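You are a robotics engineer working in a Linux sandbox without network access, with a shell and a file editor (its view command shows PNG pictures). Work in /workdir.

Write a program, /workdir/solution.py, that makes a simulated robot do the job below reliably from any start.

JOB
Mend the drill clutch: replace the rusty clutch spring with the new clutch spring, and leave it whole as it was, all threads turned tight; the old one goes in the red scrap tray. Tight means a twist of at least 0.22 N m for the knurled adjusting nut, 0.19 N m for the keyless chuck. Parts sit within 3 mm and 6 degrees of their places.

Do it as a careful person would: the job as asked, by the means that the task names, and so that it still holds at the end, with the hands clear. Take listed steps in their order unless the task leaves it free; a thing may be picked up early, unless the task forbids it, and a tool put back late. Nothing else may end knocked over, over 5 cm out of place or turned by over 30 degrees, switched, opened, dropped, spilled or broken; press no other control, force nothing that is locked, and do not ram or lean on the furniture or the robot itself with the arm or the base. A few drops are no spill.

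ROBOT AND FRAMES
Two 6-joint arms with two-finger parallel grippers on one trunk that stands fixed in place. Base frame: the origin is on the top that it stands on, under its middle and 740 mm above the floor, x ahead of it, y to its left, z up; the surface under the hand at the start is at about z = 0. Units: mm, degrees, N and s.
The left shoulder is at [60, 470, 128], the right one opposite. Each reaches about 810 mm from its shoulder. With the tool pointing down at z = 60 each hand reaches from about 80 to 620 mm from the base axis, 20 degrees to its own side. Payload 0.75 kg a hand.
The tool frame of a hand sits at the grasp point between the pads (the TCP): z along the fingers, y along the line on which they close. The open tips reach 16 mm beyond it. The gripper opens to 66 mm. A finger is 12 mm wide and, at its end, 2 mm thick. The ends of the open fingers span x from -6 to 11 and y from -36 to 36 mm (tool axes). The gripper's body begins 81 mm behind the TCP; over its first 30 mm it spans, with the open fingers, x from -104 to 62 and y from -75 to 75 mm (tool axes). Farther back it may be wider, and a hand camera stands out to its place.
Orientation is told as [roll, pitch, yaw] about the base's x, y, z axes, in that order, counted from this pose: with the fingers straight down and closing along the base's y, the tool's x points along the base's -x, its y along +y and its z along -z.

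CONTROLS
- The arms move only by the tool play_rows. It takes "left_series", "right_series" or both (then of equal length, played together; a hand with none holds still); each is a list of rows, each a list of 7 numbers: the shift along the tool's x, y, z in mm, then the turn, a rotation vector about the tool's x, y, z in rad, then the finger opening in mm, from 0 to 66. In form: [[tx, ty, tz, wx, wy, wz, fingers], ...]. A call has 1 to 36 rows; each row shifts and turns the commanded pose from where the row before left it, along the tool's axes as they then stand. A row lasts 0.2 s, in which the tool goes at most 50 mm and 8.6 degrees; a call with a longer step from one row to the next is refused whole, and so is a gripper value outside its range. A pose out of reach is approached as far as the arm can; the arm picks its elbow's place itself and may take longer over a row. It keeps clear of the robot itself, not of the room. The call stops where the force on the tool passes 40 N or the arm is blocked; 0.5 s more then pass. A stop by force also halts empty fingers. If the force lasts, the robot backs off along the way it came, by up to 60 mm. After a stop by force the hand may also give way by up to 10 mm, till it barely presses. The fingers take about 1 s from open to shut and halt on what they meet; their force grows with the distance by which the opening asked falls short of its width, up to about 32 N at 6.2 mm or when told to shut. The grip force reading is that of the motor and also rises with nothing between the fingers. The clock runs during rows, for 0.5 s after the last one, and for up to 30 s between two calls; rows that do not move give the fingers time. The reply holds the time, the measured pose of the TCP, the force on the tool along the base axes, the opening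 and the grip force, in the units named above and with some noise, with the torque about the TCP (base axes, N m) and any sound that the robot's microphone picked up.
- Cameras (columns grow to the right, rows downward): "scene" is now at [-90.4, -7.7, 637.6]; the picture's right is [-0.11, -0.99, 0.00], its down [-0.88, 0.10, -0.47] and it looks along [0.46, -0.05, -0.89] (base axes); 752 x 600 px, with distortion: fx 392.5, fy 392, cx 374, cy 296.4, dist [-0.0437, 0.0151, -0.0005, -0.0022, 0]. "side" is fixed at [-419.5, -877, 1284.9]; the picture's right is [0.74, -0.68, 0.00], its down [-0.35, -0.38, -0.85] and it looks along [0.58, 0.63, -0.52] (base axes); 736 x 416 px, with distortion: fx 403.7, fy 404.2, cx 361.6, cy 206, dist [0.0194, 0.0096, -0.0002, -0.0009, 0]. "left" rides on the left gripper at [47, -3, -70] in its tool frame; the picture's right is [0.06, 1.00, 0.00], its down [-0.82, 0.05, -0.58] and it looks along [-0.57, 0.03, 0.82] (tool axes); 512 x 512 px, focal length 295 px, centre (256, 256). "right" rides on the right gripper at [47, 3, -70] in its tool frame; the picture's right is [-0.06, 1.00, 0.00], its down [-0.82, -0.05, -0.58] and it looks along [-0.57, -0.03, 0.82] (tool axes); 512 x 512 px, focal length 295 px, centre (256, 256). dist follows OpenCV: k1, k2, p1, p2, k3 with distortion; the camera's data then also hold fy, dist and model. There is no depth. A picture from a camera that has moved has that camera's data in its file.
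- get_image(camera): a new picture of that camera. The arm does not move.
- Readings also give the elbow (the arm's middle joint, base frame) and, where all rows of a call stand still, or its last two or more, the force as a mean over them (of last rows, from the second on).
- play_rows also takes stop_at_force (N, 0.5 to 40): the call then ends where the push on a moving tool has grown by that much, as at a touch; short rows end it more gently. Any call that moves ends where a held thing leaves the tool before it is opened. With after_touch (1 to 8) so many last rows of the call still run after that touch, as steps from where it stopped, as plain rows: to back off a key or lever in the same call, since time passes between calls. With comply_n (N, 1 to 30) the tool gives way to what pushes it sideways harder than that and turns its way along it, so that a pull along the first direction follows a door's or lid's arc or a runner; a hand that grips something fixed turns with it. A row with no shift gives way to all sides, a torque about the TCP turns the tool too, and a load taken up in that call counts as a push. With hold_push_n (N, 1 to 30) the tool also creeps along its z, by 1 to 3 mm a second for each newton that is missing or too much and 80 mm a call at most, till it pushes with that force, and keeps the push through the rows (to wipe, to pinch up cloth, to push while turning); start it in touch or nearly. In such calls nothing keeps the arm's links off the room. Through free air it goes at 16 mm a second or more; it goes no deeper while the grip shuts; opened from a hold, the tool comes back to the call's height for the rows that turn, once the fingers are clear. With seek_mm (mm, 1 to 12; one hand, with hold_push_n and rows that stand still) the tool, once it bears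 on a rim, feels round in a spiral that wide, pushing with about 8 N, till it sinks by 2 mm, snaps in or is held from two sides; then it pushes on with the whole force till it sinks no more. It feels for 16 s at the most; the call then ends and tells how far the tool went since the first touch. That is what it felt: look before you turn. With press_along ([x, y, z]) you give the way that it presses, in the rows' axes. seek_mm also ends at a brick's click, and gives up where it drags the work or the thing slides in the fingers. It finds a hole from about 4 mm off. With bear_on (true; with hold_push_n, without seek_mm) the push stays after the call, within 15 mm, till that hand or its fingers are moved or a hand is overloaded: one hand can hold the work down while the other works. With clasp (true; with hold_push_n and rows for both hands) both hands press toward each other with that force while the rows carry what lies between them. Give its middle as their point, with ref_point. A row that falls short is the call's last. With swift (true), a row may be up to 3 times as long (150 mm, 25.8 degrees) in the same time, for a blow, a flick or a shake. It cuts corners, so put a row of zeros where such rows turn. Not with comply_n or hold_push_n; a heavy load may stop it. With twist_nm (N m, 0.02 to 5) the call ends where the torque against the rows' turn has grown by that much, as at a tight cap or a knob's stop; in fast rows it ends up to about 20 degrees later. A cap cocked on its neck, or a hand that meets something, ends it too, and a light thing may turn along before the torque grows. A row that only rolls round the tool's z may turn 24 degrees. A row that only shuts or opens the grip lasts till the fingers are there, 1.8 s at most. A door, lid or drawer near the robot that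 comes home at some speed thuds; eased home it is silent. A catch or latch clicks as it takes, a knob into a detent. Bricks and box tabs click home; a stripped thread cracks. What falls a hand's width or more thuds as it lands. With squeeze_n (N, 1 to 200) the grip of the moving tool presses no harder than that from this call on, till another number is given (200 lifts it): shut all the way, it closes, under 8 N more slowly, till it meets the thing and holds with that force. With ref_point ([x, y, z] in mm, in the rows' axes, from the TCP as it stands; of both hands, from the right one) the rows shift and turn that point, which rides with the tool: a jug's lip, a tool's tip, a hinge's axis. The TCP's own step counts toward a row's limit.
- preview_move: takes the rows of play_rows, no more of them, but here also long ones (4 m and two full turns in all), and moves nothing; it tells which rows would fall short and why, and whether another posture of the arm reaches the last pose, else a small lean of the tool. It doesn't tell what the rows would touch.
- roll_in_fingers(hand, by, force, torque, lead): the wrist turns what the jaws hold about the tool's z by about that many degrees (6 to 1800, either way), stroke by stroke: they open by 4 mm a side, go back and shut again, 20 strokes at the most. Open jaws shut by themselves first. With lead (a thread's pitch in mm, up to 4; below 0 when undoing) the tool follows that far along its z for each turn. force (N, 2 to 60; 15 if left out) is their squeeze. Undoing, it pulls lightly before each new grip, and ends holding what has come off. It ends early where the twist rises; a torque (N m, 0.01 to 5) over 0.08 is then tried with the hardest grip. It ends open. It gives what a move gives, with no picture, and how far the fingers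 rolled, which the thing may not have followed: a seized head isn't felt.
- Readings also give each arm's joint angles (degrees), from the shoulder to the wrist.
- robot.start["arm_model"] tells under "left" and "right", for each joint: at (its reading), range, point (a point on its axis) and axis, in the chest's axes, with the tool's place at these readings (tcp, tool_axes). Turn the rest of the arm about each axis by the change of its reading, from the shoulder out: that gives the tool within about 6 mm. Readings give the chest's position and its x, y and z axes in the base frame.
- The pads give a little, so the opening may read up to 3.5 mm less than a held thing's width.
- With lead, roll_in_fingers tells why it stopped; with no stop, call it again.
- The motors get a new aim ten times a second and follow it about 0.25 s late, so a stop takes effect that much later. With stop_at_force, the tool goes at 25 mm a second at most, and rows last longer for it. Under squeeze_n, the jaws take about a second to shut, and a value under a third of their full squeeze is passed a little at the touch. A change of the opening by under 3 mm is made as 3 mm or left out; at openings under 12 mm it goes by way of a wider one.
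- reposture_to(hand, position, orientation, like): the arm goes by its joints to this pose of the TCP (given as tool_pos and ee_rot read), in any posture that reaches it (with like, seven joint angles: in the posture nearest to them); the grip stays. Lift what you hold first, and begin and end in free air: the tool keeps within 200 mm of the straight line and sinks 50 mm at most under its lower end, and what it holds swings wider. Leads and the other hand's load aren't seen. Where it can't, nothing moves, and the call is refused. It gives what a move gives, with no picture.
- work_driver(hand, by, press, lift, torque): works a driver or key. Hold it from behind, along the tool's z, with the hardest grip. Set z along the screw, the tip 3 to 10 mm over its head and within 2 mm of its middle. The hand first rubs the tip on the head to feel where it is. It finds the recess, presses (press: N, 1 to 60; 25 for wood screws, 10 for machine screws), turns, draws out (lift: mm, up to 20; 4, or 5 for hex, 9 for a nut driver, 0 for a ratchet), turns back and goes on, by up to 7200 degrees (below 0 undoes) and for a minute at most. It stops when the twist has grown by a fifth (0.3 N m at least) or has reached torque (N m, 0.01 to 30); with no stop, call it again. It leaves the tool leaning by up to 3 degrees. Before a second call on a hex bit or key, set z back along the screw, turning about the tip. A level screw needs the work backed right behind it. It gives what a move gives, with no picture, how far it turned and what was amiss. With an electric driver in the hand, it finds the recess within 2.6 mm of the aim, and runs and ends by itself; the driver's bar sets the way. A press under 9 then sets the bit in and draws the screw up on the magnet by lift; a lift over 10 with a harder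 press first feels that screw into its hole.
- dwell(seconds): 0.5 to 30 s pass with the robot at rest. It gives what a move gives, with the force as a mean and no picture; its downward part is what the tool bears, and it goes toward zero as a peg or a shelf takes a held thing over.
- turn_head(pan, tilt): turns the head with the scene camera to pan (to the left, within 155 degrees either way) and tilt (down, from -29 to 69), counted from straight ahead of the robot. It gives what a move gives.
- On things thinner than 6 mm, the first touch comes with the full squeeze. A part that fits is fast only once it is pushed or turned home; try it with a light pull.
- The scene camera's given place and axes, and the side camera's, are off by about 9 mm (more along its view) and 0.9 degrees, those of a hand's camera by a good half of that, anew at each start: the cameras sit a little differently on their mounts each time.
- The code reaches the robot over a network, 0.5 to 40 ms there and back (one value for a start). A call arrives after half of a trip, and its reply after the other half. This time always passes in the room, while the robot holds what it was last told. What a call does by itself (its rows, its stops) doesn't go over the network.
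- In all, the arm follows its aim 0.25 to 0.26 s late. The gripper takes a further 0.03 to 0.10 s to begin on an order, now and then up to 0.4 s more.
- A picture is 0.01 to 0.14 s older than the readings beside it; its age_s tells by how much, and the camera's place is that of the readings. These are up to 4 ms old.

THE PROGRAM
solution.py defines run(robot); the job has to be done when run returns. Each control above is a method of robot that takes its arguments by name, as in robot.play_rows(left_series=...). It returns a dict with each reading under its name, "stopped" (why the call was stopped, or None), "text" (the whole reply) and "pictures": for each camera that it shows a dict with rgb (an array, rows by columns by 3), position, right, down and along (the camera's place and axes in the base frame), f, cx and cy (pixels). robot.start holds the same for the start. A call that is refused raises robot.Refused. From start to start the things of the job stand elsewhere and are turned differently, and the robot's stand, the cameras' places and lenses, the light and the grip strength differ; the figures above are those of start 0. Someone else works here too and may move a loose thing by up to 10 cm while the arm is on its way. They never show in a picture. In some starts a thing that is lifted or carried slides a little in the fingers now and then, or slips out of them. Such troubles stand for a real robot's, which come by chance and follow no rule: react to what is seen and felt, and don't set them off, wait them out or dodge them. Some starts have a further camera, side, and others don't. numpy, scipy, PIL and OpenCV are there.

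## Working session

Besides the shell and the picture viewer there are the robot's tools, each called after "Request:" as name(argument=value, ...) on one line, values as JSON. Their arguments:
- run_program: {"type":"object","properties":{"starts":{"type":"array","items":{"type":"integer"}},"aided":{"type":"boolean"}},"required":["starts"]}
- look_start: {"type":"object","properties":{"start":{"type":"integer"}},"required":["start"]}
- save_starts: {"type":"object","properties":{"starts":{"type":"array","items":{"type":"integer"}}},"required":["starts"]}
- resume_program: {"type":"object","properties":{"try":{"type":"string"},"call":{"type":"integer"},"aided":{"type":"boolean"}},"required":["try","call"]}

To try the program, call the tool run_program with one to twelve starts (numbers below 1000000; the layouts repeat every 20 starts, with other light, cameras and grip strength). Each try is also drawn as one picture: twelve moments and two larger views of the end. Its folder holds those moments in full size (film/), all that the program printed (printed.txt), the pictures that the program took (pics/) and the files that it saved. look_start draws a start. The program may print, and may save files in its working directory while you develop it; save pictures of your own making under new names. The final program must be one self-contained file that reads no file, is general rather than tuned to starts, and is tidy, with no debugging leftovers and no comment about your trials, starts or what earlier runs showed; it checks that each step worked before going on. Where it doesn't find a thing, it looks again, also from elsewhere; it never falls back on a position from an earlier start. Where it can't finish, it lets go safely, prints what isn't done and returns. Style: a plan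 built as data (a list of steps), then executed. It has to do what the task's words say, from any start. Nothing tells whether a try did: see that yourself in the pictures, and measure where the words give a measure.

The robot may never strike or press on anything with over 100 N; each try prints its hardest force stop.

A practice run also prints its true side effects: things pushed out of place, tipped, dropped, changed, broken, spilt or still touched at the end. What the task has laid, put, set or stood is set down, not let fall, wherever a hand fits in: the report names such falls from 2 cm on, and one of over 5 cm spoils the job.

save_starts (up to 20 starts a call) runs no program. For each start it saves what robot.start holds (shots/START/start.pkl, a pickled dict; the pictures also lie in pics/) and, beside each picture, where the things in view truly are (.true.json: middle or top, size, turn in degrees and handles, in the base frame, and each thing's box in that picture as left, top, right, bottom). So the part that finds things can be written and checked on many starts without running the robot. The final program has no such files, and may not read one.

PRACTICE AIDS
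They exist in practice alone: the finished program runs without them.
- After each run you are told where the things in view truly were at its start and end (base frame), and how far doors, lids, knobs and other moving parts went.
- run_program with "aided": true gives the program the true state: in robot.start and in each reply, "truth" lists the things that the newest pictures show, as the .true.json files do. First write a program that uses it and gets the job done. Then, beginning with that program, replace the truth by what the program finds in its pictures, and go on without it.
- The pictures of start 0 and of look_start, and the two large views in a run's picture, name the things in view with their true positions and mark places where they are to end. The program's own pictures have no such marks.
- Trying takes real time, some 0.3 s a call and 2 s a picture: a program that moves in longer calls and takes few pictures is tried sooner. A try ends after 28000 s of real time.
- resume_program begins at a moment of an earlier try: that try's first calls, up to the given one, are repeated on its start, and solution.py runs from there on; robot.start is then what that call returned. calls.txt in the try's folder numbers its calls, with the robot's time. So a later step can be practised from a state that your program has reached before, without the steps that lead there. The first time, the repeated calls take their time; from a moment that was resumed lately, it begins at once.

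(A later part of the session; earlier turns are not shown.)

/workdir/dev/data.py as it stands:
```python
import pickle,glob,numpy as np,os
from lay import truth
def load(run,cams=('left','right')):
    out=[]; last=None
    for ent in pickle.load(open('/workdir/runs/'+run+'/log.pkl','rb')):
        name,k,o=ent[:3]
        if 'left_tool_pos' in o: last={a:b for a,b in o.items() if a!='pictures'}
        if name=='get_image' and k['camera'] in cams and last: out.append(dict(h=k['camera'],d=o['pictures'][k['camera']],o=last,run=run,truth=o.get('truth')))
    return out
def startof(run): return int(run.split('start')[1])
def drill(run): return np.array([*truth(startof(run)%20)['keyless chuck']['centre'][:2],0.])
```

```bash
cd /workdir; ls; ls src dev runs; cat src/a_geom.py
```

```text
dev
pics
runs
shots
solution.py
src
start0
dev:
P.pkl
P2.pkl
an1.py
an10.py
an11.py
an12.py
an13.py
an14.py
an2.py
an3.py
an4.py
an5.py
an6.py
an7.py
an8.py
an9.py
ba.py
base0.py
base1.py
cache.py
data.py
fb.py
finger.pkl
fits.pkl
fits2.pkl
kin.py
lay.py
lib.py
ls0.py
mont.py
pick.py
side.py
t1.py
vis0.py
vis1.py
vis2.py

runs:
002_start0
003_start0
004_start0
005_start0
006_start0
007_start0
008_start0
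009_start0
010_start0
011_start0
012_start0
013_start0
014_start0
015_start0
016_start0
017_start0
018_start0
019_start1
019_start13
019_start19
019_start2
019_start6
019_start7
020_start0
020_start1
020_start13
020_start2
020_start6

src:
a_geom.py
b_models.py
c_vision.py
d_arm.py
"""Replace the clutch spring of a drill that stands clamped with its chuck upward.

The drill's plate and clamps are the landmark: every hand picture that shows them refines a
model of that arm and its camera. Lengths are in mm, joint angles in degrees, and poses are
4 x 4 matrices in the base frame.
"""
from dataclasses import dataclass, field
from itertools import product

import cv2
import numpy as np
from scipy.spatial import ConvexHull
from scipy.spatial.transform import Rotation


class Failure(Exception):
    """A step cannot be finished."""


class Mishap(Failure):
    """A step went wrong in a way that a new attempt may mend."""


# ---------------------------------------------------------------- geometry

UP = np.array([0.0, 0.0, 1.0])
FINGERS_DOWN = np.diag([-1.0, 1.0, -1.0])


def pose(rot=np.eye(3), pos=(0, 0, 0)):
    out = np.eye(4)
    out[:3, :3], out[:3, 3] = rot, pos
    return out


def shift(x=0.0, y=0.0, z=0.0):
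    return pose(pos=(x, y, z))


def turn(axes, degrees):
    return pose(Rotation.from_euler(axes, degrees, degrees=True).as_matrix())


def from_axes(axes, pos):
    return pose(Rotation.from_matrix(np.transpose(axes)).as_matrix(), pos)


def inverse(frame):
    return pose(frame[:3, :3].T, -frame[:3, :3].T @ frame[:3, 3])


def apply(frame, points):
    return np.asarray(points, float) @ frame[:3, :3].T + frame[:3, 3]


def motion(step):
    """The pose for a shift followed by a rotation vector."""
    return pose(Rotation.from_rotvec(step[3:]).as_matrix(), step[:3])


def step_between(first, second):
    change = inverse(first) @ second
    return np.r_[change[:3, 3], Rotation.from_matrix(change[:3, :3]).as_rotvec()]


def adjoint(frame):
    rot = frame[:3, :3]
    return np.block([[rot, np.cross(frame[:3, 3], rot.T).T], [np.zeros((3, 3)), rot]])


def bearing(vector):
    return np.degrees(np.arctan2(vector[1], vector[0]))


def heading(frame):
    """The direction of a frame about the vertical, taken from its y axis."""
    return bearing(frame[:3, 1]) - 90


def tilt(frame):
    return np.degrees(np.arccos(min(1.0, abs(frame[2, 2]))))


def wrap(degrees):
    return (degrees + 180) % 360 - 180


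def ramp(value, zero, one):
    return np.clip((value - zero) / (one - zero), 0, 1)


def grid(*ranges):
    return np.array(list(product(*ranges)), float)


def circle(radius, z, count=36):
    angle = np.arange(count) * 2 * np.pi / count
    return np.c_[radius * np.cos(angle), radius * np.sin(angle), np.full(count, z)]


def lathe(*profile):
    return np.vstack([circle(radius, z) for radius, z in profile])


def block(xs, ys, zs, corner=0.0):
    """The vertices of a box with rounded upright edges and a chamfered top."""
    angles = np.radians(np.add.outer([0, 90, 180, 270], [0, 30, 60, 90])).ravel()
    rays = np.c_[np.cos(angles), np.sin(angles)]
    (x0, x1), (y0, y1) = np.add(xs, [corner, -corner]), np.add(ys, [corner, -corner])
    centres = np.repeat([[x1, y1], [x0, y1], [x0, y0], [x1, y0]], 4, axis=0)
    levels = (zs[0], corner), (zs[1] - 1, corner), (zs[1], corner - 1)
    return np.vstack([np.c_[centres + radius * rays, np.full(16, z)] for z, radius in levels])


class Solid:
    """A convex body, with the colours on both sides of its outline if that is to be traced."""

    def __init__(self, vertices, colours=None):
        self.vertices, self.colours = np.asarray(vertices, float), colours
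        self.faces = np.unique(ConvexHull(self.vertices).equations.round(4), axis=0)

    def hides(self, eye, points, grow=1.0):
        gap = self.faces[:, :3] @ eye + self.faces[:, 3] - grow
        rate = (points - eye) @ self.faces[:, :3].T
        crossing = -gap / np.where(np.abs(rate) < 1e-9, 1e-9, rate)
        enters = np.where(rate < 0, crossing, 0).max(1)
        leaves = np.where(rate < 0, np.inf, crossing).min(1)
        return (enters < leaves) & (enters < 0.985)

    def outline(self, eye, spacing):
        """Points and tangents on the silhouette, the given angle apart as seen from the eye."""
        rays = self.vertices - eye
        rays /= np.linalg.norm(rays, axis=1)[:, None]
        ahead = rays.mean(0) / np.linalg.norm(rays.mean(0))
        across = np.cross(ahead, np.eye(3)[np.abs(ahead).argmin()])
        flat = np.c_[rays @ across, rays @ np.cross(ahead, across)]
        flat /= np.maximum(rays @ ahead, 0.02)[:, None]
        first = cv2.convexHull((1000 * flat).astype(np.float32), returnPoints=False).ravel()
        second = np.roll(first, -1)
        lengths = np.linalg.norm(rays[first] - rays[second], axis=1)
        starts = np.r_[0, np.cumsum(lengths)]
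        along = np.arange(spacing / 2, starts[-1], spacing)
        side = np.searchsorted(starts, along) - 1
        tangents = self.vertices[second[side]] - self.vertices[first[side]]
        share = (along - starts[side]) / lengths[side]
        return self.vertices[first[side]] + tangents * share[:, None], tangents
```

```bash
cd /workdir; cat src/b_models.py; cat src/c_vision.py
```

```text
# ---------------------------------------------------------------- what the things look like

# The drill's own frame has its origin on the bench under the spindle, and x along the handle.
DRILL = [
    Solid(block((-57.2, 193.4), (-70.2, 70.2), (0, 9.8), 4.9), ('grey', 'green')),
    Solid(block((-21.6, 21.6), (37.5, 50.9), (9.8, 91.7), 1.5), ('blue', 'not blue')),
    Solid(block((-21.6, 21.6), (-50.9, -37.5), (9.8, 91.7), 1.5), ('blue', 'not blue')),
    Solid(lathe((26, 15), (31, 60), (31.5, 110), (26, 134))),
    Solid(lathe((26.5, 134), (26.5, 173), (21, 219), (12, 232), (5, 237))),
    Solid(block((20, 146), (-19, 19), (40, 92), 3)),
    Solid(block((30, 58), (-8, 8), (90, 112), 3)),
    Solid(block((141, 176), (-34, 34), (10, 122), 8)),
]
SPINDLE_TOP = 183.0
EDGE_BIAS = {'grey': 0.5, 'blue': 0.3, 'plain': 0.0}

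# Marks are groups of points and the colour that a picture should show there.
DRILL_MARKS = [
    ('red', grid([158], [-18, 18], [75, 105])),
    ('red', grid([-12, 12], [0], [95, 112])),
    ('blue', grid([-10, 10], [-44, 44], [60, 84])),
    ('grey', grid([-44, 45, 90, 135, 180], [-58, 58], [10])),
    ('green', np.r_[grid([-45, 20, 90, 180], [-88, 88], [0]), grid([-75, 212], [-50, 50], [0])]),
    ('plain', grid([0], [0], [155, 175, 200, 222])),
]
SCRAP_TRAY_MARKS = [
    ('red', grid([-45, 0, 45], [-55, 0, 55], [14])),
    ('not red', np.r_[grid([-72, 72], [-50, 0, 50], [14]), grid([-40, 0, 40], [-82, 82], [14])]),
    ('green', grid([-76, 76], [-86, 86], [0])),
]
SPARES_TRAY_MARKS = [
    ('blue', grid([-36, 0, 36], [-46, -23, 23, 46], [8])),
    ('not blue', np.r_[grid([-58, 58], [-40, 0, 40], [8]), grid([-30, 0, 30], [-68, 68], [8])]),
    ('green', grid([-60, 60], [-70, 70], [0])),
]
TRAY_FLOOR = 4.0

# One finger's silhouette in the tool frame, with y counted from its pad.
FINGER = np.array([[-19.75, 5.1, -35], [-1.14, -0.09, 16], [9.16, 0.11, 16], [14.6, 16, -15]])
FINGER_BODY = Solid([*FINGER[1:3], [-33, 8.7, -70], [23, 41, -64], [-36, 70, -70], [23, 70, -70]])
PALM = grid([-104, -50, 0, 62], [-75, -38, 0, 38, 75], [-81])


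@dataclass(eq=False)
class Part:
    """A round part, described upright with its foot at the origin."""
    name: str
    profile: tuple      # (radius, z) of its outside
    rims: tuple         # (radius, z) of the circles that show as edges
    face: tuple         # colour, radius and z of a band on its top
    seat: float         # z of its foot when the drill is whole
    tips: float         # z of the fingertips on it in a grip
    squeeze: float
    entered: float = 0  # z of its foot when it lies loose on the spindle
    pitch: float = 0
    turns: float = 0
    tight: float = 0
    body: Solid = field(init=False)

    def __post_init__(self):
        self.body = Solid(lathe(*self.profile))
        self.radius, self.height = np.max(self.profile, axis=0)


CHUCK = Part('chuck', ((20, 0), (20.8, 17), (20.8, 44), (11, 58), (5, 63)),
             ((20, 0), (20.3, 44.5), (18, 46), (10.5, 58)), ('plain', 9, 58),
             seat=174, tips=14, squeeze=40, entered=179, pitch=1.27, turns=4, tight=0.19)
COLLAR = Part('collar', ((26.5, 0), (26.5, 35), (26, 39)),
              ((26.3, 0), (26, 39), (9, 39)), ('plain', 17, 39),
              seat=134, tips=6, squeeze=40, entered=135)
NUT = Part('adjusting nut', ((19.8, 0), (19.8, 12)),
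           ((19.6, 0), (19.6, 12), (11.5, 12)), ('brass', 15.5, 12),
           seat=156, tips=2.5, squeeze=40, entered=168, pitch=2, turns=6, tight=0.22)
SPRING_SHAPE = ((16, 0), (16, 15)), ((15.5, 1), (15.8, 14), (12.8, 14))
OLD_SPRING = Part('rusty spring', *SPRING_SHAPE, ('rust', 14.3, 14),
                  seat=140, tips=4, squeeze=15, entered=140)
NEW_SPRING = Part('new spring', *SPRING_SHAPE, ('grey', 14.3, 14),
                  seat=140, tips=4, squeeze=15, entered=140)


# ---------------------------------------------------------------- pictures

class Picture:
    """A picture with its colours balanced on the green mat and sorted into classes."""

    def __init__(self, data):
        rgb = np.asarray(data['rgb'], np.float32).copy()
        red, green, blue = rgb[::3, ::3].reshape(-1, 3).T
        mat = (green > 1.5 * red) & (green > 1.08 * blue) & (green > 45)
        if mat.sum() > 500:
            rgb *= np.float32([54, 110, 88]) / np.median(np.c_[red, green, blue][mat], axis=0)
        red, green, blue = cv2.split(cv2.GaussianBlur(rgb, (0, 0), 0.7))
        cool, bluish = (green - red) / (green + red + 12), (blue - green) / (blue + green + 12)
        plain = ramp(np.abs(cool), 0.2, 0.13) * ramp(np.abs(bluish), 0.16, 0.1)
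        classes = {
            'green': ramp(cool, 0.13, 0.2) * ramp(bluish, 0.02, -0.03),
            'blue': ramp(bluish, 0.09, 0.16) * ramp(cool, 0.05, 0.12),
            'red': ramp(cool, -0.28, -0.38),
            'brass': ramp(bluish, -0.2, -0.3) * ramp(cool, -0.3, -0.22),
            'rust': ramp(cool, -0.12, -0.18) * ramp(cool, -0.46, -0.38),
            'plain': plain,
            'grey': plain * ramp((red + green + blue) / 3, 60, 80),
        }
        classes['coloured'] = np.max([classes[name] for name in ('green', 'blue', 'red')], axis=0)
        self.classes = {**classes, **{'not ' + name: 1 - c for name, c in classes.items()}}
        self.rgb, self.cool = rgb, cool
        self.size = np.array(rgb.shape[1::-1])
        self.focal = np.array([data['f'], data.get('fy', data['f'])], float)
        self.centre = np.array([data['cx'], data['cy']]) - 0.5
        self.distortion = data.get('dist')
        self.pose = from_axes([data['right'], data['down'], data['along']], data['position'])
        self.blockers = []  # solids in front of the scene, each with its pose in camera axes

    def project(self, points):
        """Pixels of points that are given in the camera's axes."""
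        flat = np.clip(points[..., :2] / np.maximum(points[..., 2:], 1e-3), -3, 3)
        if self.distortion is not None:
            k1, k2, p1, p2 = self.distortion[:4]
            x, y = flat[..., :1], flat[..., 1:]
            r2 = x * x + y * y
            flat = (flat * (1 + k1 * r2 + k2 * r2 * r2 + 2 * p1 * y + 2 * p2 * x)
                    + r2 * np.array([p2, p1]))
        return self.centre + self.focal * flat

    def within(self, pixels):
        return ((pixels > 3) & (pixels < self.size - 4)).all(-1)

    def sample(self, image, pixels):
        """Interpolate an image at a table of pixels."""
        return cv2.remap(image, pixels.astype(np.float32), None, cv2.INTER_LINEAR,
                         borderMode=cv2.BORDER_REPLICATE)

    def shows(self, colour, points, unseen=0.0):
        """How far the pixels of points in the base frame belong to a colour class."""
        pixels = self.project(apply(inverse(self.pose), points))
        x, y = np.moveaxis(np.clip(pixels.round().astype(int), 0, self.size - 1), -1, 0)
        return np.where(self.within(pixels), self.classes[colour][y, x], unseen)

    def unblocked(self, points):
        free = self.within(self.project(points))
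        for solid, frame in self.blockers:
            back = np.linalg.inv(frame)
            free &= ~solid.hides(back[:3, 3], apply(back, points), 1.5)
        return free

    def normals(self, points, tangents):
        along = self.project(points + 1e-3 * tangents) - self.project(points)
        return along[:, ::-1] * [1, -1] / (np.linalg.norm(along, axis=1)[:, None] + 1e-12)

    def trace(self, pixels, normals, colours, reach):
        """Find the border of two colours along each normal; tell where, and whether it is."""
        offsets = np.arange(-reach - 4, reach + 5)
        lines = pixels[:, None] + normals[:, None] * offsets[:, None]
        inner, outer = (self.sample(self.classes[colour], lines) for colour in colours)
        gate = ((inner[:, :-8] + inner[:, 1:-7] + inner[:, 2:-6])
                * (outer[:, 6:-2] + outer[:, 7:-1] + outer[:, 8:]) / 9)
        shades = self.sample(self.rgb, lines)
        jump = np.linalg.norm(shades[:, 5:-3] - shades[:, 3:-5], axis=2)
        jump /= jump.max(1, keepdims=True) + 1e-6
        merit = (gate > 0.6) * (gate + 0.5 * jump) * (1 - 0.3 * np.abs(offsets[4:-4]) / reach)
        found = pixels + normals * offsets[4:-4][merit.argmax(1)][:, None]
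        image = 100 * self.cool if colours[0] == 'grey' else self.rgb
        for _ in range(2):
            lines = found[:, None] + normals[:, None] * np.arange(-3.5, 3.6, 0.5)[:, None]
            shades = np.atleast_3d(self.sample(image, lines))
            shades = shades - shades[:, :3].mean(1, keepdims=True)
            span = shades[:, -3:].mean(1, keepdims=True)
            crossed = np.clip((shades * span).sum(2) / ((span * span).sum(2) + 1e-6), 0, 1)
            found = found + normals * 0.5 * (0.5 - crossed[:, 2:-2]).sum(1, keepdims=True)
        return found - normals * EDGE_BIAS[colours[0]], (merit.max(1) > 0) & self.within(found)

    def edge_tensor(self, blur):
        smooth = cv2.GaussianBlur(np.sqrt(self.rgb), (0, 0), blur)
        dx, dy = (cv2.Sobel(smooth, -1, *order, scale=blur / 8) for order in ((1, 0), (0, 1)))
        return np.dstack([(dx * dx).sum(2), (dx * dy).sum(2), (dy * dy).sum(2)])


def search(picture, marks, places, yaws=(0,)):
    """The score and pose of the best among these places and yaws for a thing's marks."""
    best = 0.0, None
    for yaw in yaws:
        scores = np.mean([
            picture.shows(colour, places[:, None] + apply(turn('z', yaw), points), 0.3).mean(1)
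            for colour, points in marks], axis=0)
        if best[1] is None or scores.max() > best[0]:
            best = scores.max(), shift(*places[scores.argmax()]) @ turn('z', yaw)
    return best


def places_near(centre, reach, spacing):
    offsets = np.arange(-reach, reach + spacing / 2, spacing)
    return centre + grid(offsets, offsets, [0])


def drill_curves(picture, camera):
    """The visible outlines of the plate and clamps for a camera in the drill's frame."""
    eye = camera[:3, 3]
    for solid in DRILL:
        if solid.colours:
            points, tangents = solid.outline(eye, 4 / picture.focal[0])
            seen = picture.unblocked(apply(inverse(camera), points))
            for other in DRILL:
                if other is not solid:
                    seen &= ~other.hides(eye, points)
            yield points[seen], tangents[seen], solid.colours


def finger_curves(opening):
    """The outlines of both fingers in the tool frame."""
    shares = np.linspace(0, 0.95, 30), np.linspace(0.2, 0.8, 5), np.linspace(0.08, 1, 22)
    for side in 1, -1:
        corners = (FINGER + [0, opening / 2, 0]) * [1, side, 1]
        for start, run, share in zip(corners, np.diff(corners, axis=0), shares):
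            tangents = np.tile(run * side, (len(share), 1))
            yield start + run * share[:, None], tangents, ('plain', 'coloured')


@dataclass
class Fix:
    """A measured camera pose, its information matrix, and the edge points behind it."""
    camera: np.ndarray
    information: np.ndarray
    support: int
    expected: int


def fit_camera(picture, curves, guess, reaches, spread=(15, 0.1)):
    """Move the camera from a guess till the curves for that camera lie on their edges."""
    prior = np.diag(np.repeat(spread, 3) ** -2.0)
    camera = guess
    for reach in reaches:
        matches, expected = [], 0
        for points, tangents, colours in curves(camera):
            if len(points):
                local = apply(inverse(camera), points)
                normals = picture.normals(local, tangents @ camera[:3, :3])
                found, good = picture.trace(picture.project(local), normals, colours, reach)
                matches.append(np.c_[points, found, normals][good])
                expected += len(points)
        if sum(map(len, matches)) < 12:
            return Fix(guess, np.zeros((6, 6)), 0, expected)
        points, found, normals = np.split(np.vstack(matches), [3, 5], axis=1)
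        for sweep in range(5):
            local = apply(inverse(camera), points)
            miss = ((picture.project(local) - found) * normals).sum(1)
            slope = np.c_[normals, -(normals * local[:, :2]).sum(1) / local[:, 2]]
            slope *= picture.focal[0] / local[:, 2:]
            jacobian = -np.c_[slope, np.cross(local, slope)]
            weight = (1 + (miss / max(0.6, reach / (2 + sweep))) ** 2) ** -2 * 40 / (1 + reach ** 2)
            information = jacobian.T @ (jacobian * weight[:, None])
            pull = jacobian.T @ (weight * miss) + prior @ step_between(guess, camera)
            camera = camera @ motion(-np.linalg.solve(information + prior, pull))
    return Fix(camera, information, int((np.abs(miss) < 1).sum()), expected)


def fit_camera_widely(picture, curves, guess, swing):
    """Fit from several guesses, turned by up to swing (rad), and keep the best supported."""
    turns = (0, 0), (swing, 0), (-swing, 0), (0, swing), (0, -swing)
    return max((fit_camera(picture, curves, guess @ motion(np.r_[0, 0, 0, by, 0]),
                           (24, 16, 10, 6, 4, 3)) for by in turns), key=lambda fix: fix.support)


def fit_part(picture, part, guess, slack):
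    """Match a part's rims and outline near a guess of its pose in the camera's axes.

    slack limits the search along the part's x, y and z, and in degrees about its y.
    Returns the mean edge strength (0 to 1) and the pose.
    """
    slack = np.array(slack, float)
    pixel = np.linalg.norm(guess[:3, 3]) / picture.focal[0]
    best, reach, quality = np.zeros(4), slack, 0.0
    for blur in 2.4, 1.4, 0.9:
        placed = guess @ shift(*best[:3]) @ turn('y', best[3])
        eye = inverse(placed)[:3, 3]
        points = np.vstack([circle(radius, z, 48) for radius, z in part.rims])
        tangents = np.cross(UP, points)
        seen = ~part.body.hides(eye, points, -0.7)
        flanks, runs = part.body.outline(eye, 0.02)
        steep = np.abs(runs[:, 2]) > 5
        points, tangents = np.r_[points[seen], flanks[steep]], np.r_[tangents[seen], runs[steep]]
        seen = picture.unblocked(apply(placed, points))
        if seen.sum() < 20:
            return 0.0, guess
        points = points[seen]
        nx, ny = picture.normals(apply(placed, points), tangents[seen] @ placed[:3, :3].T).T
        across, along = np.c_[nx * nx, 2 * nx * ny, ny * ny], np.c_[ny * ny, -2 * nx * ny, nx * nx]
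        spacing = blur ** 1.5 * pixel * np.array([0.8, 0.8, 1.2, 2.5])
        counts = np.minimum(np.ceil(reach / spacing), 20)
        trials = best + grid(*(np.arange(-n, n + 1) for n in counts)) * reach / np.maximum(counts, 1)
        tensor, scores = picture.edge_tensor(blur), []
        for batch in np.array_split(trials, len(trials) // 1000 + 1):
            rots = Rotation.from_rotvec(np.radians(batch[:, 3:]) * [0, 1, 0]).as_matrix()
            moved = points @ rots.transpose(0, 2, 1) + batch[:, None, :3]
            edges = picture.sample(tensor, picture.project(apply(guess, moved)))
            strong, weak = (np.sqrt(np.abs((edges * way).sum(2))) for way in (across, along))
            strength = np.maximum(strong - weak, 0)
            scores.append((strength / (strength + 0.4)).mean(1))
        scores = np.concatenate(scores)
        favoured = scores - 0.01 * ((trials / np.maximum(slack, 1)) ** 2).sum(1)
        best, quality = trials[favoured.argmax()], scores[favoured.argmax()]
        reach = np.minimum(slack, 1.3 * spacing)
    return quality, guess @ shift(*best[:3]) @ turn('y', best[3])
```

```bash
cd /workdir; cat src/d_arm.py; cat dev/lib.py; cat dev/pick.py; cat dev/t1.py
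```

```text
# ---------------------------------------------------------------- the arms

MOVING_JOINTS = [0, 1, 3, 4, 5, 6]
FINGERTIPS = np.array([0.0, 0.0, 16.0])
STRETCH = 598.0  # the longest useful distance from shoulder to wrist
ROLL_LIMIT = 172.0
WIDE_OPEN = 66.0
STIFFNESS = np.array([3000, 3700, 3500, 3000, 4000, np.inf])  # N mm per degree

# The arm model's unknowns: joint offsets, the shoulder's place and lean, the camera's mount.
MODEL_SPREAD = np.r_[4, 2, 2, 5, 2, 3, 15, 15, 4, np.radians([0.6, 0.6, 0.3]),
                     4, 4, 4, np.radians([0.6] * 3)]


class Arm:
    """One arm: its true pose as calibrated from pictures, and moves that allow for its play."""

    def __init__(self, cell, side):
        start, sign = cell.robot.start, 1 if side == 'left' else -1
        model = start['arm_model'][side]
        chest = from_axes(start['chest axes'], start['chest position'])
        self.cell, self.side = cell, side
        self.zero = np.take(model['at'], MOVING_JOINTS)
        self.pivots = apply(chest, np.array(model['point'])[MOVING_JOINTS])
        self.axes = np.array(model['axis'])[MOVING_JOINTS] @ chest[:3, :3].T
        self.axes /= np.linalg.norm(self.axes, axis=1)[:, None]
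        self.zero_tool = chest @ from_axes(model['tool_axes'], model['tcp'])
        self.shoulder = self.pivots[1]
        self.hand_length = np.linalg.norm(self.zero_tool[:3, 3] - self.pivots[4])
        self.design_mount = shift(47.2, -2.9 * sign, -70.2) @ turn('xyz', [-35.1, 0, 90 - 3.45 * sign])
        self.model = np.zeros(18)
        self.drill_fixes, self.finger_fixes = [], []
        self.read(start)
        self.aim, self.in_step = self.joints, False
        self.sag = np.zeros(6)
        self.opening = self.width
        self.part = self.hold = None  # what is in the fingers, and its pose in the tool frame

    # Kinematics

    def forward(self, joints):
        """The nominal tool pose, and its Jacobian in the tool's axes per degree."""
        rots = Rotation.from_rotvec(self.axes * np.radians(joints - self.zero)[:, None]).as_matrix()
        link, axes, pivots = np.eye(4), [], []
        for rot, axis, pivot in zip(rots, self.axes, self.pivots):
            axes.append(link[:3, :3] @ axis)
            pivots.append(apply(link, pivot))
            link = link @ pose(rot, pivot - rot @ pivot)
        tool = link @ self.zero_tool
        rates = np.cross(axes, tool[:3, 3] - pivots) @ tool[:3, :3], axes @ tool[:3, :3]
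        return tool, np.radians(np.hstack(rates).T)

    def backward(self, target, seed):
        joints, scale = np.array(seed, float), np.repeat([1, 200], 3)
        for _ in range(40):
            tool, jacobian = self.forward(joints)
            jacobian *= scale[:, None]
            change = np.linalg.solve(jacobian.T @ jacobian + 1e-3 * np.eye(6),
                                     jacobian.T @ (scale * step_between(tool, target)))
            joints += change * min(1, 12 / (np.abs(change).max() + 1e-9))
            if np.abs(change).max() < 1e-3:
                break
        return joints

    @property
    def stand(self):
        return shift(*self.shoulder) @ motion(self.model[6:12]) @ shift(*-self.shoulder)

    @property
    def mount(self):
        return self.design_mount @ motion(self.model[12:])

    def tool_at(self, joints):
        return self.stand @ self.forward(joints + self.model[:6])[0]

    @property
    def tool(self):
        return self.tool_at(self.joints)

    @property
    def point(self):
        """What is steered, in the tool frame: the foot of a held part, else the fingertips."""
        return FINGERTIPS if self.part is None else self.hold[:3, 3]

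    def azimuth(self, position):
        return bearing(position - apply(self.stand, self.shoulder))

    def reaches(self, target):
        wrist = apply(inverse(self.stand) @ target, [0, 0, -self.hand_length])
        return np.linalg.norm(wrist - self.shoulder) < STRETCH

    def hand_pose(self, tips, roll=0.0, lean=0.0):
        """The tool pose with the fingertips at a place, rolled, and leaning outward."""
        return (shift(*tips) @ turn('z', self.azimuth(tips)) @ turn('y', -lean) @ turn('z', roll)
                @ pose(FINGERS_DOWN) @ shift(*-FINGERTIPS))

    def joints_for(self, target):
        """The joint readings for a tool pose, which leans outward if it is out of reach."""
        point = apply(target, self.point)
        azimuth = self.azimuth(point)
        pivot = shift(*point) @ turn('z', azimuth)
        for lean in np.arange(0, 60, 0.5):
            leaning = pivot @ turn('y', -lean) @ inverse(pivot) @ target
            if self.reaches(leaning):
                seed = [azimuth * self.axes[0, 2], 0, 80, 0, 85, wrap(heading(target) - azimuth)]
                return self.backward(inverse(self.stand) @ leaning, seed) - self.model[:6]
        raise Failure(f'the {self.side} arm does not reach {point.round()}')

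    # Calibration

    def calibrate(self):
        """Fit the arm's model to all camera fixes, trusting those from like postures most."""
        def weights(fix, mm, degrees):
            floor = np.diag(np.repeat([mm, np.radians(degrees)], 3) ** -2.0)
            return floor - floor @ np.linalg.solve(fix.information + floor, floor)

        for _ in range(3):
            terms, mount, stand = [], self.mount, self.stand
            for fix in self.finger_fixes:
                terms.append((np.eye(6, 18, 12), step_between(mount, fix.camera),
                              weights(fix, 0.3, 0.2)))
            for joints, fix in self.drill_fixes:
                tool, rates = self.forward(joints + self.model[:6])
                camera = stand @ tool @ mount
                apart = np.linalg.norm((joints - self.joints) * [1, 1, 0.7, 1, 0.7, 0.15])
                jacobian = np.c_[adjoint(inverse(mount)) @ rates,
                                 adjoint(inverse(camera) @ shift(*self.shoulder)), np.eye(6)]
                terms.append((jacobian, step_between(camera, fix.camera),
                              weights(fix, 0.3 + 0.015 * apart, 0.07 + 0.003 * apart)))
            normal, pull = np.diag(MODEL_SPREAD ** -2), -self.model / MODEL_SPREAD ** 2
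            for jacobian, miss, weight in terms:
                weight = weight / np.sqrt(1 + miss @ weight @ miss / 12)
                normal += jacobian.T @ weight @ jacobian
                pull += jacobian.T @ weight @ miss
            self.model += np.linalg.solve(normal, pull)

    def look(self):
        """Take a picture, and learn from the fingers and the drill in it."""
        picture = self.cell.picture(self.side)
        if self.part is None and len(self.finger_fixes) < 6:
            self.learn_fingers(picture)
        view = inverse(self.mount)
        picture.blockers = [(FINGER_BODY, view @ np.diag([1, side, 1, 1]) @ shift(y=self.width / 2))
                            for side in (1, -1)]
        held = [] if self.part is None else [(self.part.body, view @ self.hold)]
        picture.blockers += held
        picture.pose = self.tool @ self.mount
        self.learn_drill(picture)
        picture.pose = self.tool @ self.mount
        del picture.blockers[2:]
        return picture

    def learn_fingers(self, picture):
        def curves(_):
            return finger_curves(self.width)

        if self.finger_fixes:
            fix = fit_camera(picture, curves, self.mount, (8, 5, 3), (4, 0.01))
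        else:
            fix = fit_camera(picture, curves, self.mount, (40, 28, 18, 10, 5, 3), (4, 0.01))
        note('fingers', fix.support) #DEV
        if fix.support > 45:
            self.finger_fixes.append(fix)
            self.calibrate()

    def learn_drill(self, picture):
        drill = self.cell.drill
        if drill is None:
            return
        if self.drill_fixes:
            fix = fit_camera(picture, lambda camera: drill_curves(picture, camera),
                             inverse(drill) @ picture.pose,
                             (16, 10, 6, 4, 3) if len(self.drill_fixes) < 4 else (7, 4, 3))
        else:
            fix = sight_drill(picture, places_near(drill[:3, 3], 72, 12),
                              heading(drill) + np.arange(-16, 17, 8))
        note('drill', fix.support, fix.expected, lambda: fixerr(self, drill @ fix.camera, picture)) #DEV
        if fix.support > max(40, 0.55 * fix.expected):
            fix.camera = drill @ fix.camera
            self.drill_fixes.append((self.joints, fix))
            self.calibrate()

    # Readings and commands

    def read(self, reply):
        told = turn('xyz', reply[self.side + '_ee_rot']) @ pose(FINGERS_DOWN)
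        told[:3, 3] = reply[self.side + '_tool_pos']
        self.joints = self.backward(told, np.take(reply[self.side + '_joint angles'], MOVING_JOINTS))
        self.width = reply[self.side + '_width']
        self.twist = reply[self.side + '_torque'][2]

    def send(self, rows, **options):
        """Play rows; returns why they were stopped, or None."""
        for first in range(0, len(rows), 36):
            series = np.array(rows[first:first + 36], float).tolist()
            reply = self.cell.call('play_rows', **{self.side + '_series': series}, **options)
            if reply['stopped'] or 'short by' in reply['text']:
                self.aim, self.in_step = self.joints, False
                return reply['stopped'] or 'out of reach'
        return None

    def get_in_step(self):
        """Rows build on the commanded pose, which a stop leaves unknown: set it outright."""
        if not self.in_step:
            self.aim = self.aim_for(self.joints, self.joints)[0]
            tool = self.forward(self.aim)[0]
            angles = Rotation.from_matrix(tool[:3, :3] @ FINGERS_DOWN).as_euler('xyz', degrees=True)
            self.cell.call('reposture_to', hand=self.side, position=tool[:3, 3].tolist(),
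                           orientation=angles.tolist(), like=np.insert(self.aim, 2, 0).tolist())
            self.in_step = True

    def aim_for(self, goal, now, push=0.0):
        """The command that brings the sagging, sticking joints to a goal and then pushes down."""
        tool, jacobian = self.forward(goal)
        far = (np.linalg.norm((tool[:3, 3] - self.shoulder)[:2]) - 400) / 100
        droop = np.array([0, -0.88 - 0.25 * far, -0.49 - 0.06 * far, 0, 0.04, 0])
        play = np.array([0.19, 0.74 + 0.19 * far, 0.47, 0.2, 0.25, 0.2])
        lead = play * np.clip((goal - now) / [0.05, 0.1, 0.15, 0.08, 0.3, 0.1], -1, 1)
        load = np.degrees(jacobian[:3].T @ (-push * tool[2, :3])) / STIFFNESS
        aim = goal + droop + self.sag + lead + load
        aim[5] = np.clip(aim[5], -ROLL_LIMIT, ROLL_LIMIT)
        return aim, lead

    def rows_to(self, aim):
        """The rows from the present command to a new one."""
        first, last = self.forward(self.aim)[0], self.forward(aim)[0]
        count = int(max(np.linalg.norm(last[:3, 3] - first[:3, 3]) / 45,
                        np.abs(aim - self.aim)[3:].sum() / 8,
                        np.degrees(np.linalg.norm(step_between(first, last)[3:])) / 8)) + 1
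        tools = [self.forward(joints)[0] for joints in np.linspace(self.aim, aim, count + 1)]
        self.aim = aim
        return [[*step_between(*pair), self.opening] for pair in zip(tools, tools[1:])]

    def move(self, *targets, pace=30.0, push=0.0):
        """Go along straight lines through tool poses, at a pace in mm a row."""
        self.get_in_step()
        rows, now = [], self.joints
        for target in targets:
            begin, goal = now, self.joints_for(target)
            ends = [self.forward(joints)[0][:3, 3] for joints in (begin, goal)]
            count = int(np.linalg.norm(ends[1] - ends[0]) / pace) + 1
            for share in np.arange(1, count + 1) / count:
                joints = begin + (goal - begin) * share
                tool = self.forward(joints)[0]
                tool[:3, 3] = ends[0] + (ends[1] - ends[0]) * share
                joints = self.backward(tool, joints)
                rows += self.rows_to(self.aim_for(joints, now, push)[0])
                now = joints
        rows += [[0] * 6 + [self.opening]] * (len(rows) > 2)
        stop = self.send(rows)
        if stop:
            raise Mishap(f'the {self.side} arm was stopped: {stop}')
        return now

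    def miss(self, target):
        return apply(self.tool, self.point) - apply(target, self.point)

    def settle(self, target, within=0.7, height=1.2, tries=5):
        """Correct the pose in free air till the steered point is on its target."""
        for attempt in range(tries):
            miss = self.miss(target)
            askew = np.abs(self.joints_for(target) - self.joints)[3:].max()
            if np.hypot(*miss[:2]) < within and abs(miss[2]) < height and askew < 1.5:
                break
            goal = self.move(target)
            self.sag = np.clip(self.sag + 0.35 * (goal - self.joints), -0.6, 0.6)
        note('settle', attempt, self.miss(target)) #DEV

    def roll(self, degrees, rise=0.0, **options):
        """Turn the wrist anticlockwise as seen from above; returns why it stopped, or None."""
        count = int(abs(degrees) / 21) + 1
        row = [0, 0, -rise / count, 0, 0, -np.radians(degrees / count), self.opening]
        self.aim = self.backward(self.forward(self.aim + np.eye(6)[5] * degrees)[0] @ shift(z=-rise),
                                 self.aim + np.eye(6)[5] * degrees)
        return self.send([row] * count, **options)

    def fingers(self, opening, **options):
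        self.opening = opening
        self.send([[0] * 6 + [opening]], **options)


def sight_drill(picture, places, yaws):
    """Search for the drill by its colours, then fix the camera in the drill's frame."""
    _, rough = search(picture, DRILL_MARKS, places, yaws)
    return fit_camera_widely(picture, lambda camera: drill_curves(picture, camera),
                             inverse(rough) @ picture.pose, 0.03)


import sys,pickle,glob,os,time
import numpy as np
np.set_printoptions(precision=2,suppress=True,linewidth=200)
for _f in sorted(glob.glob('/workdir/src/[a-e]_*.py')): exec(compile(open(_f).read(),_f,'exec'))
VERB=False
def note(*a):
    if VERB: print('   ',*[x for x in a if not callable(x)])
from mont import mont
from lay import truth
from data import load
def start(s): return pickle.load(open('/workdir/shots/%d/start.pkl'%s,'rb'))
class FakeCell:
    def __init__(s,st):
        class R: start=st
        s.robot=R; s.drill=None
    def picture(s,side): return Picture(s.data)
def overlay(pic,sets,k=1,rot=True,crop=None):
    im=cv2.resize((255*np.clip(pic.rgb[:,:,::-1]/255,0,1)**.75).astype(np.uint8),None,fx=k,fy=k,interpolation=cv2.INTER_CUBIC)
    for uv,col in sets:
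        for p in uv: cv2.circle(im,tuple(int(v) for v in np.round((p+.5)*k-.5)),1,col,-1)
    if crop is not None:
        c,r=crop; im=cv2.getRectSubPix(im,(2*r,2*r),tuple(float(v*k) for v in c))
    return cv2.rotate(im,cv2.ROTATE_180) if rot else im
def rims(pic,part,T):
    P=np.vstack([circle(r,z,48) for r,z in part.rims]); P=P[~part.body.hides(inverse(T)[:3,3],P,-.7)]
    return pic.project(apply(T,P))
from data import *
from mont import mont
import sys,cv2
C={}
def get(s):
    r,i=s.split(':'); r=r if 'start' in r else r+'_start0'
    if r not in C: C[r]=load(r)
    return C[r][int(i)]
if __name__=='__main__':
    ims=[]
    for s in sys.argv[2:]:
        im=np.ascontiguousarray(cv2.rotate(get(s)['d']['rgb'][:,:,::-1],cv2.ROTATE_180)); cv2.putText(im,s,(5,18),0,.6,(0,255,255),2); ims.append(im)
    mont(ims,'../pics/a.png',int(sys.argv[1]))
from lib import *
for s in range(20):
    st=start(s); T=truth(s); pic=Picture(st['pictures']['scene']); t=time.time()
    sc,r=search(pic,DRILL_MARKS,grid(range(0,561,12),range(-360,361,12),[0]),range(0,360,12)); t1=time.time()
    f=fit_camera_widely(pic,lambda c:drill_curves(pic,c),inverse(r)@pic.pose,.02); d=pic.pose@inverse(f.camera)
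    s2,r2=search(pic,SCRAP_TRAY_MARKS,grid(range(0,561,10),range(-500,501,10),[0]),range(0,180,15))
    s3,r3=search(pic,SPARES_TRAY_MARKS,grid(range(0,561,10),range(-500,501,10),[0]),range(0,180,15))
    D=np.array(T['keyless chuck']['centre'][:2])
    print(s,round(sc,2),r[:2,3]-D,round(heading(r)),f.support,f.expected,d[:2,3]-D,round(d[2,3]),round(heading(d),1),round(tilt(d),1),'|',round(s2,2),r2[:2,3]-D-[10,-200],round(s3,2),r3[:2,3]-T['clutch spring']['centre'][:2],'t %.1f %.1f'%(t1-t,time.time()-t1))
```

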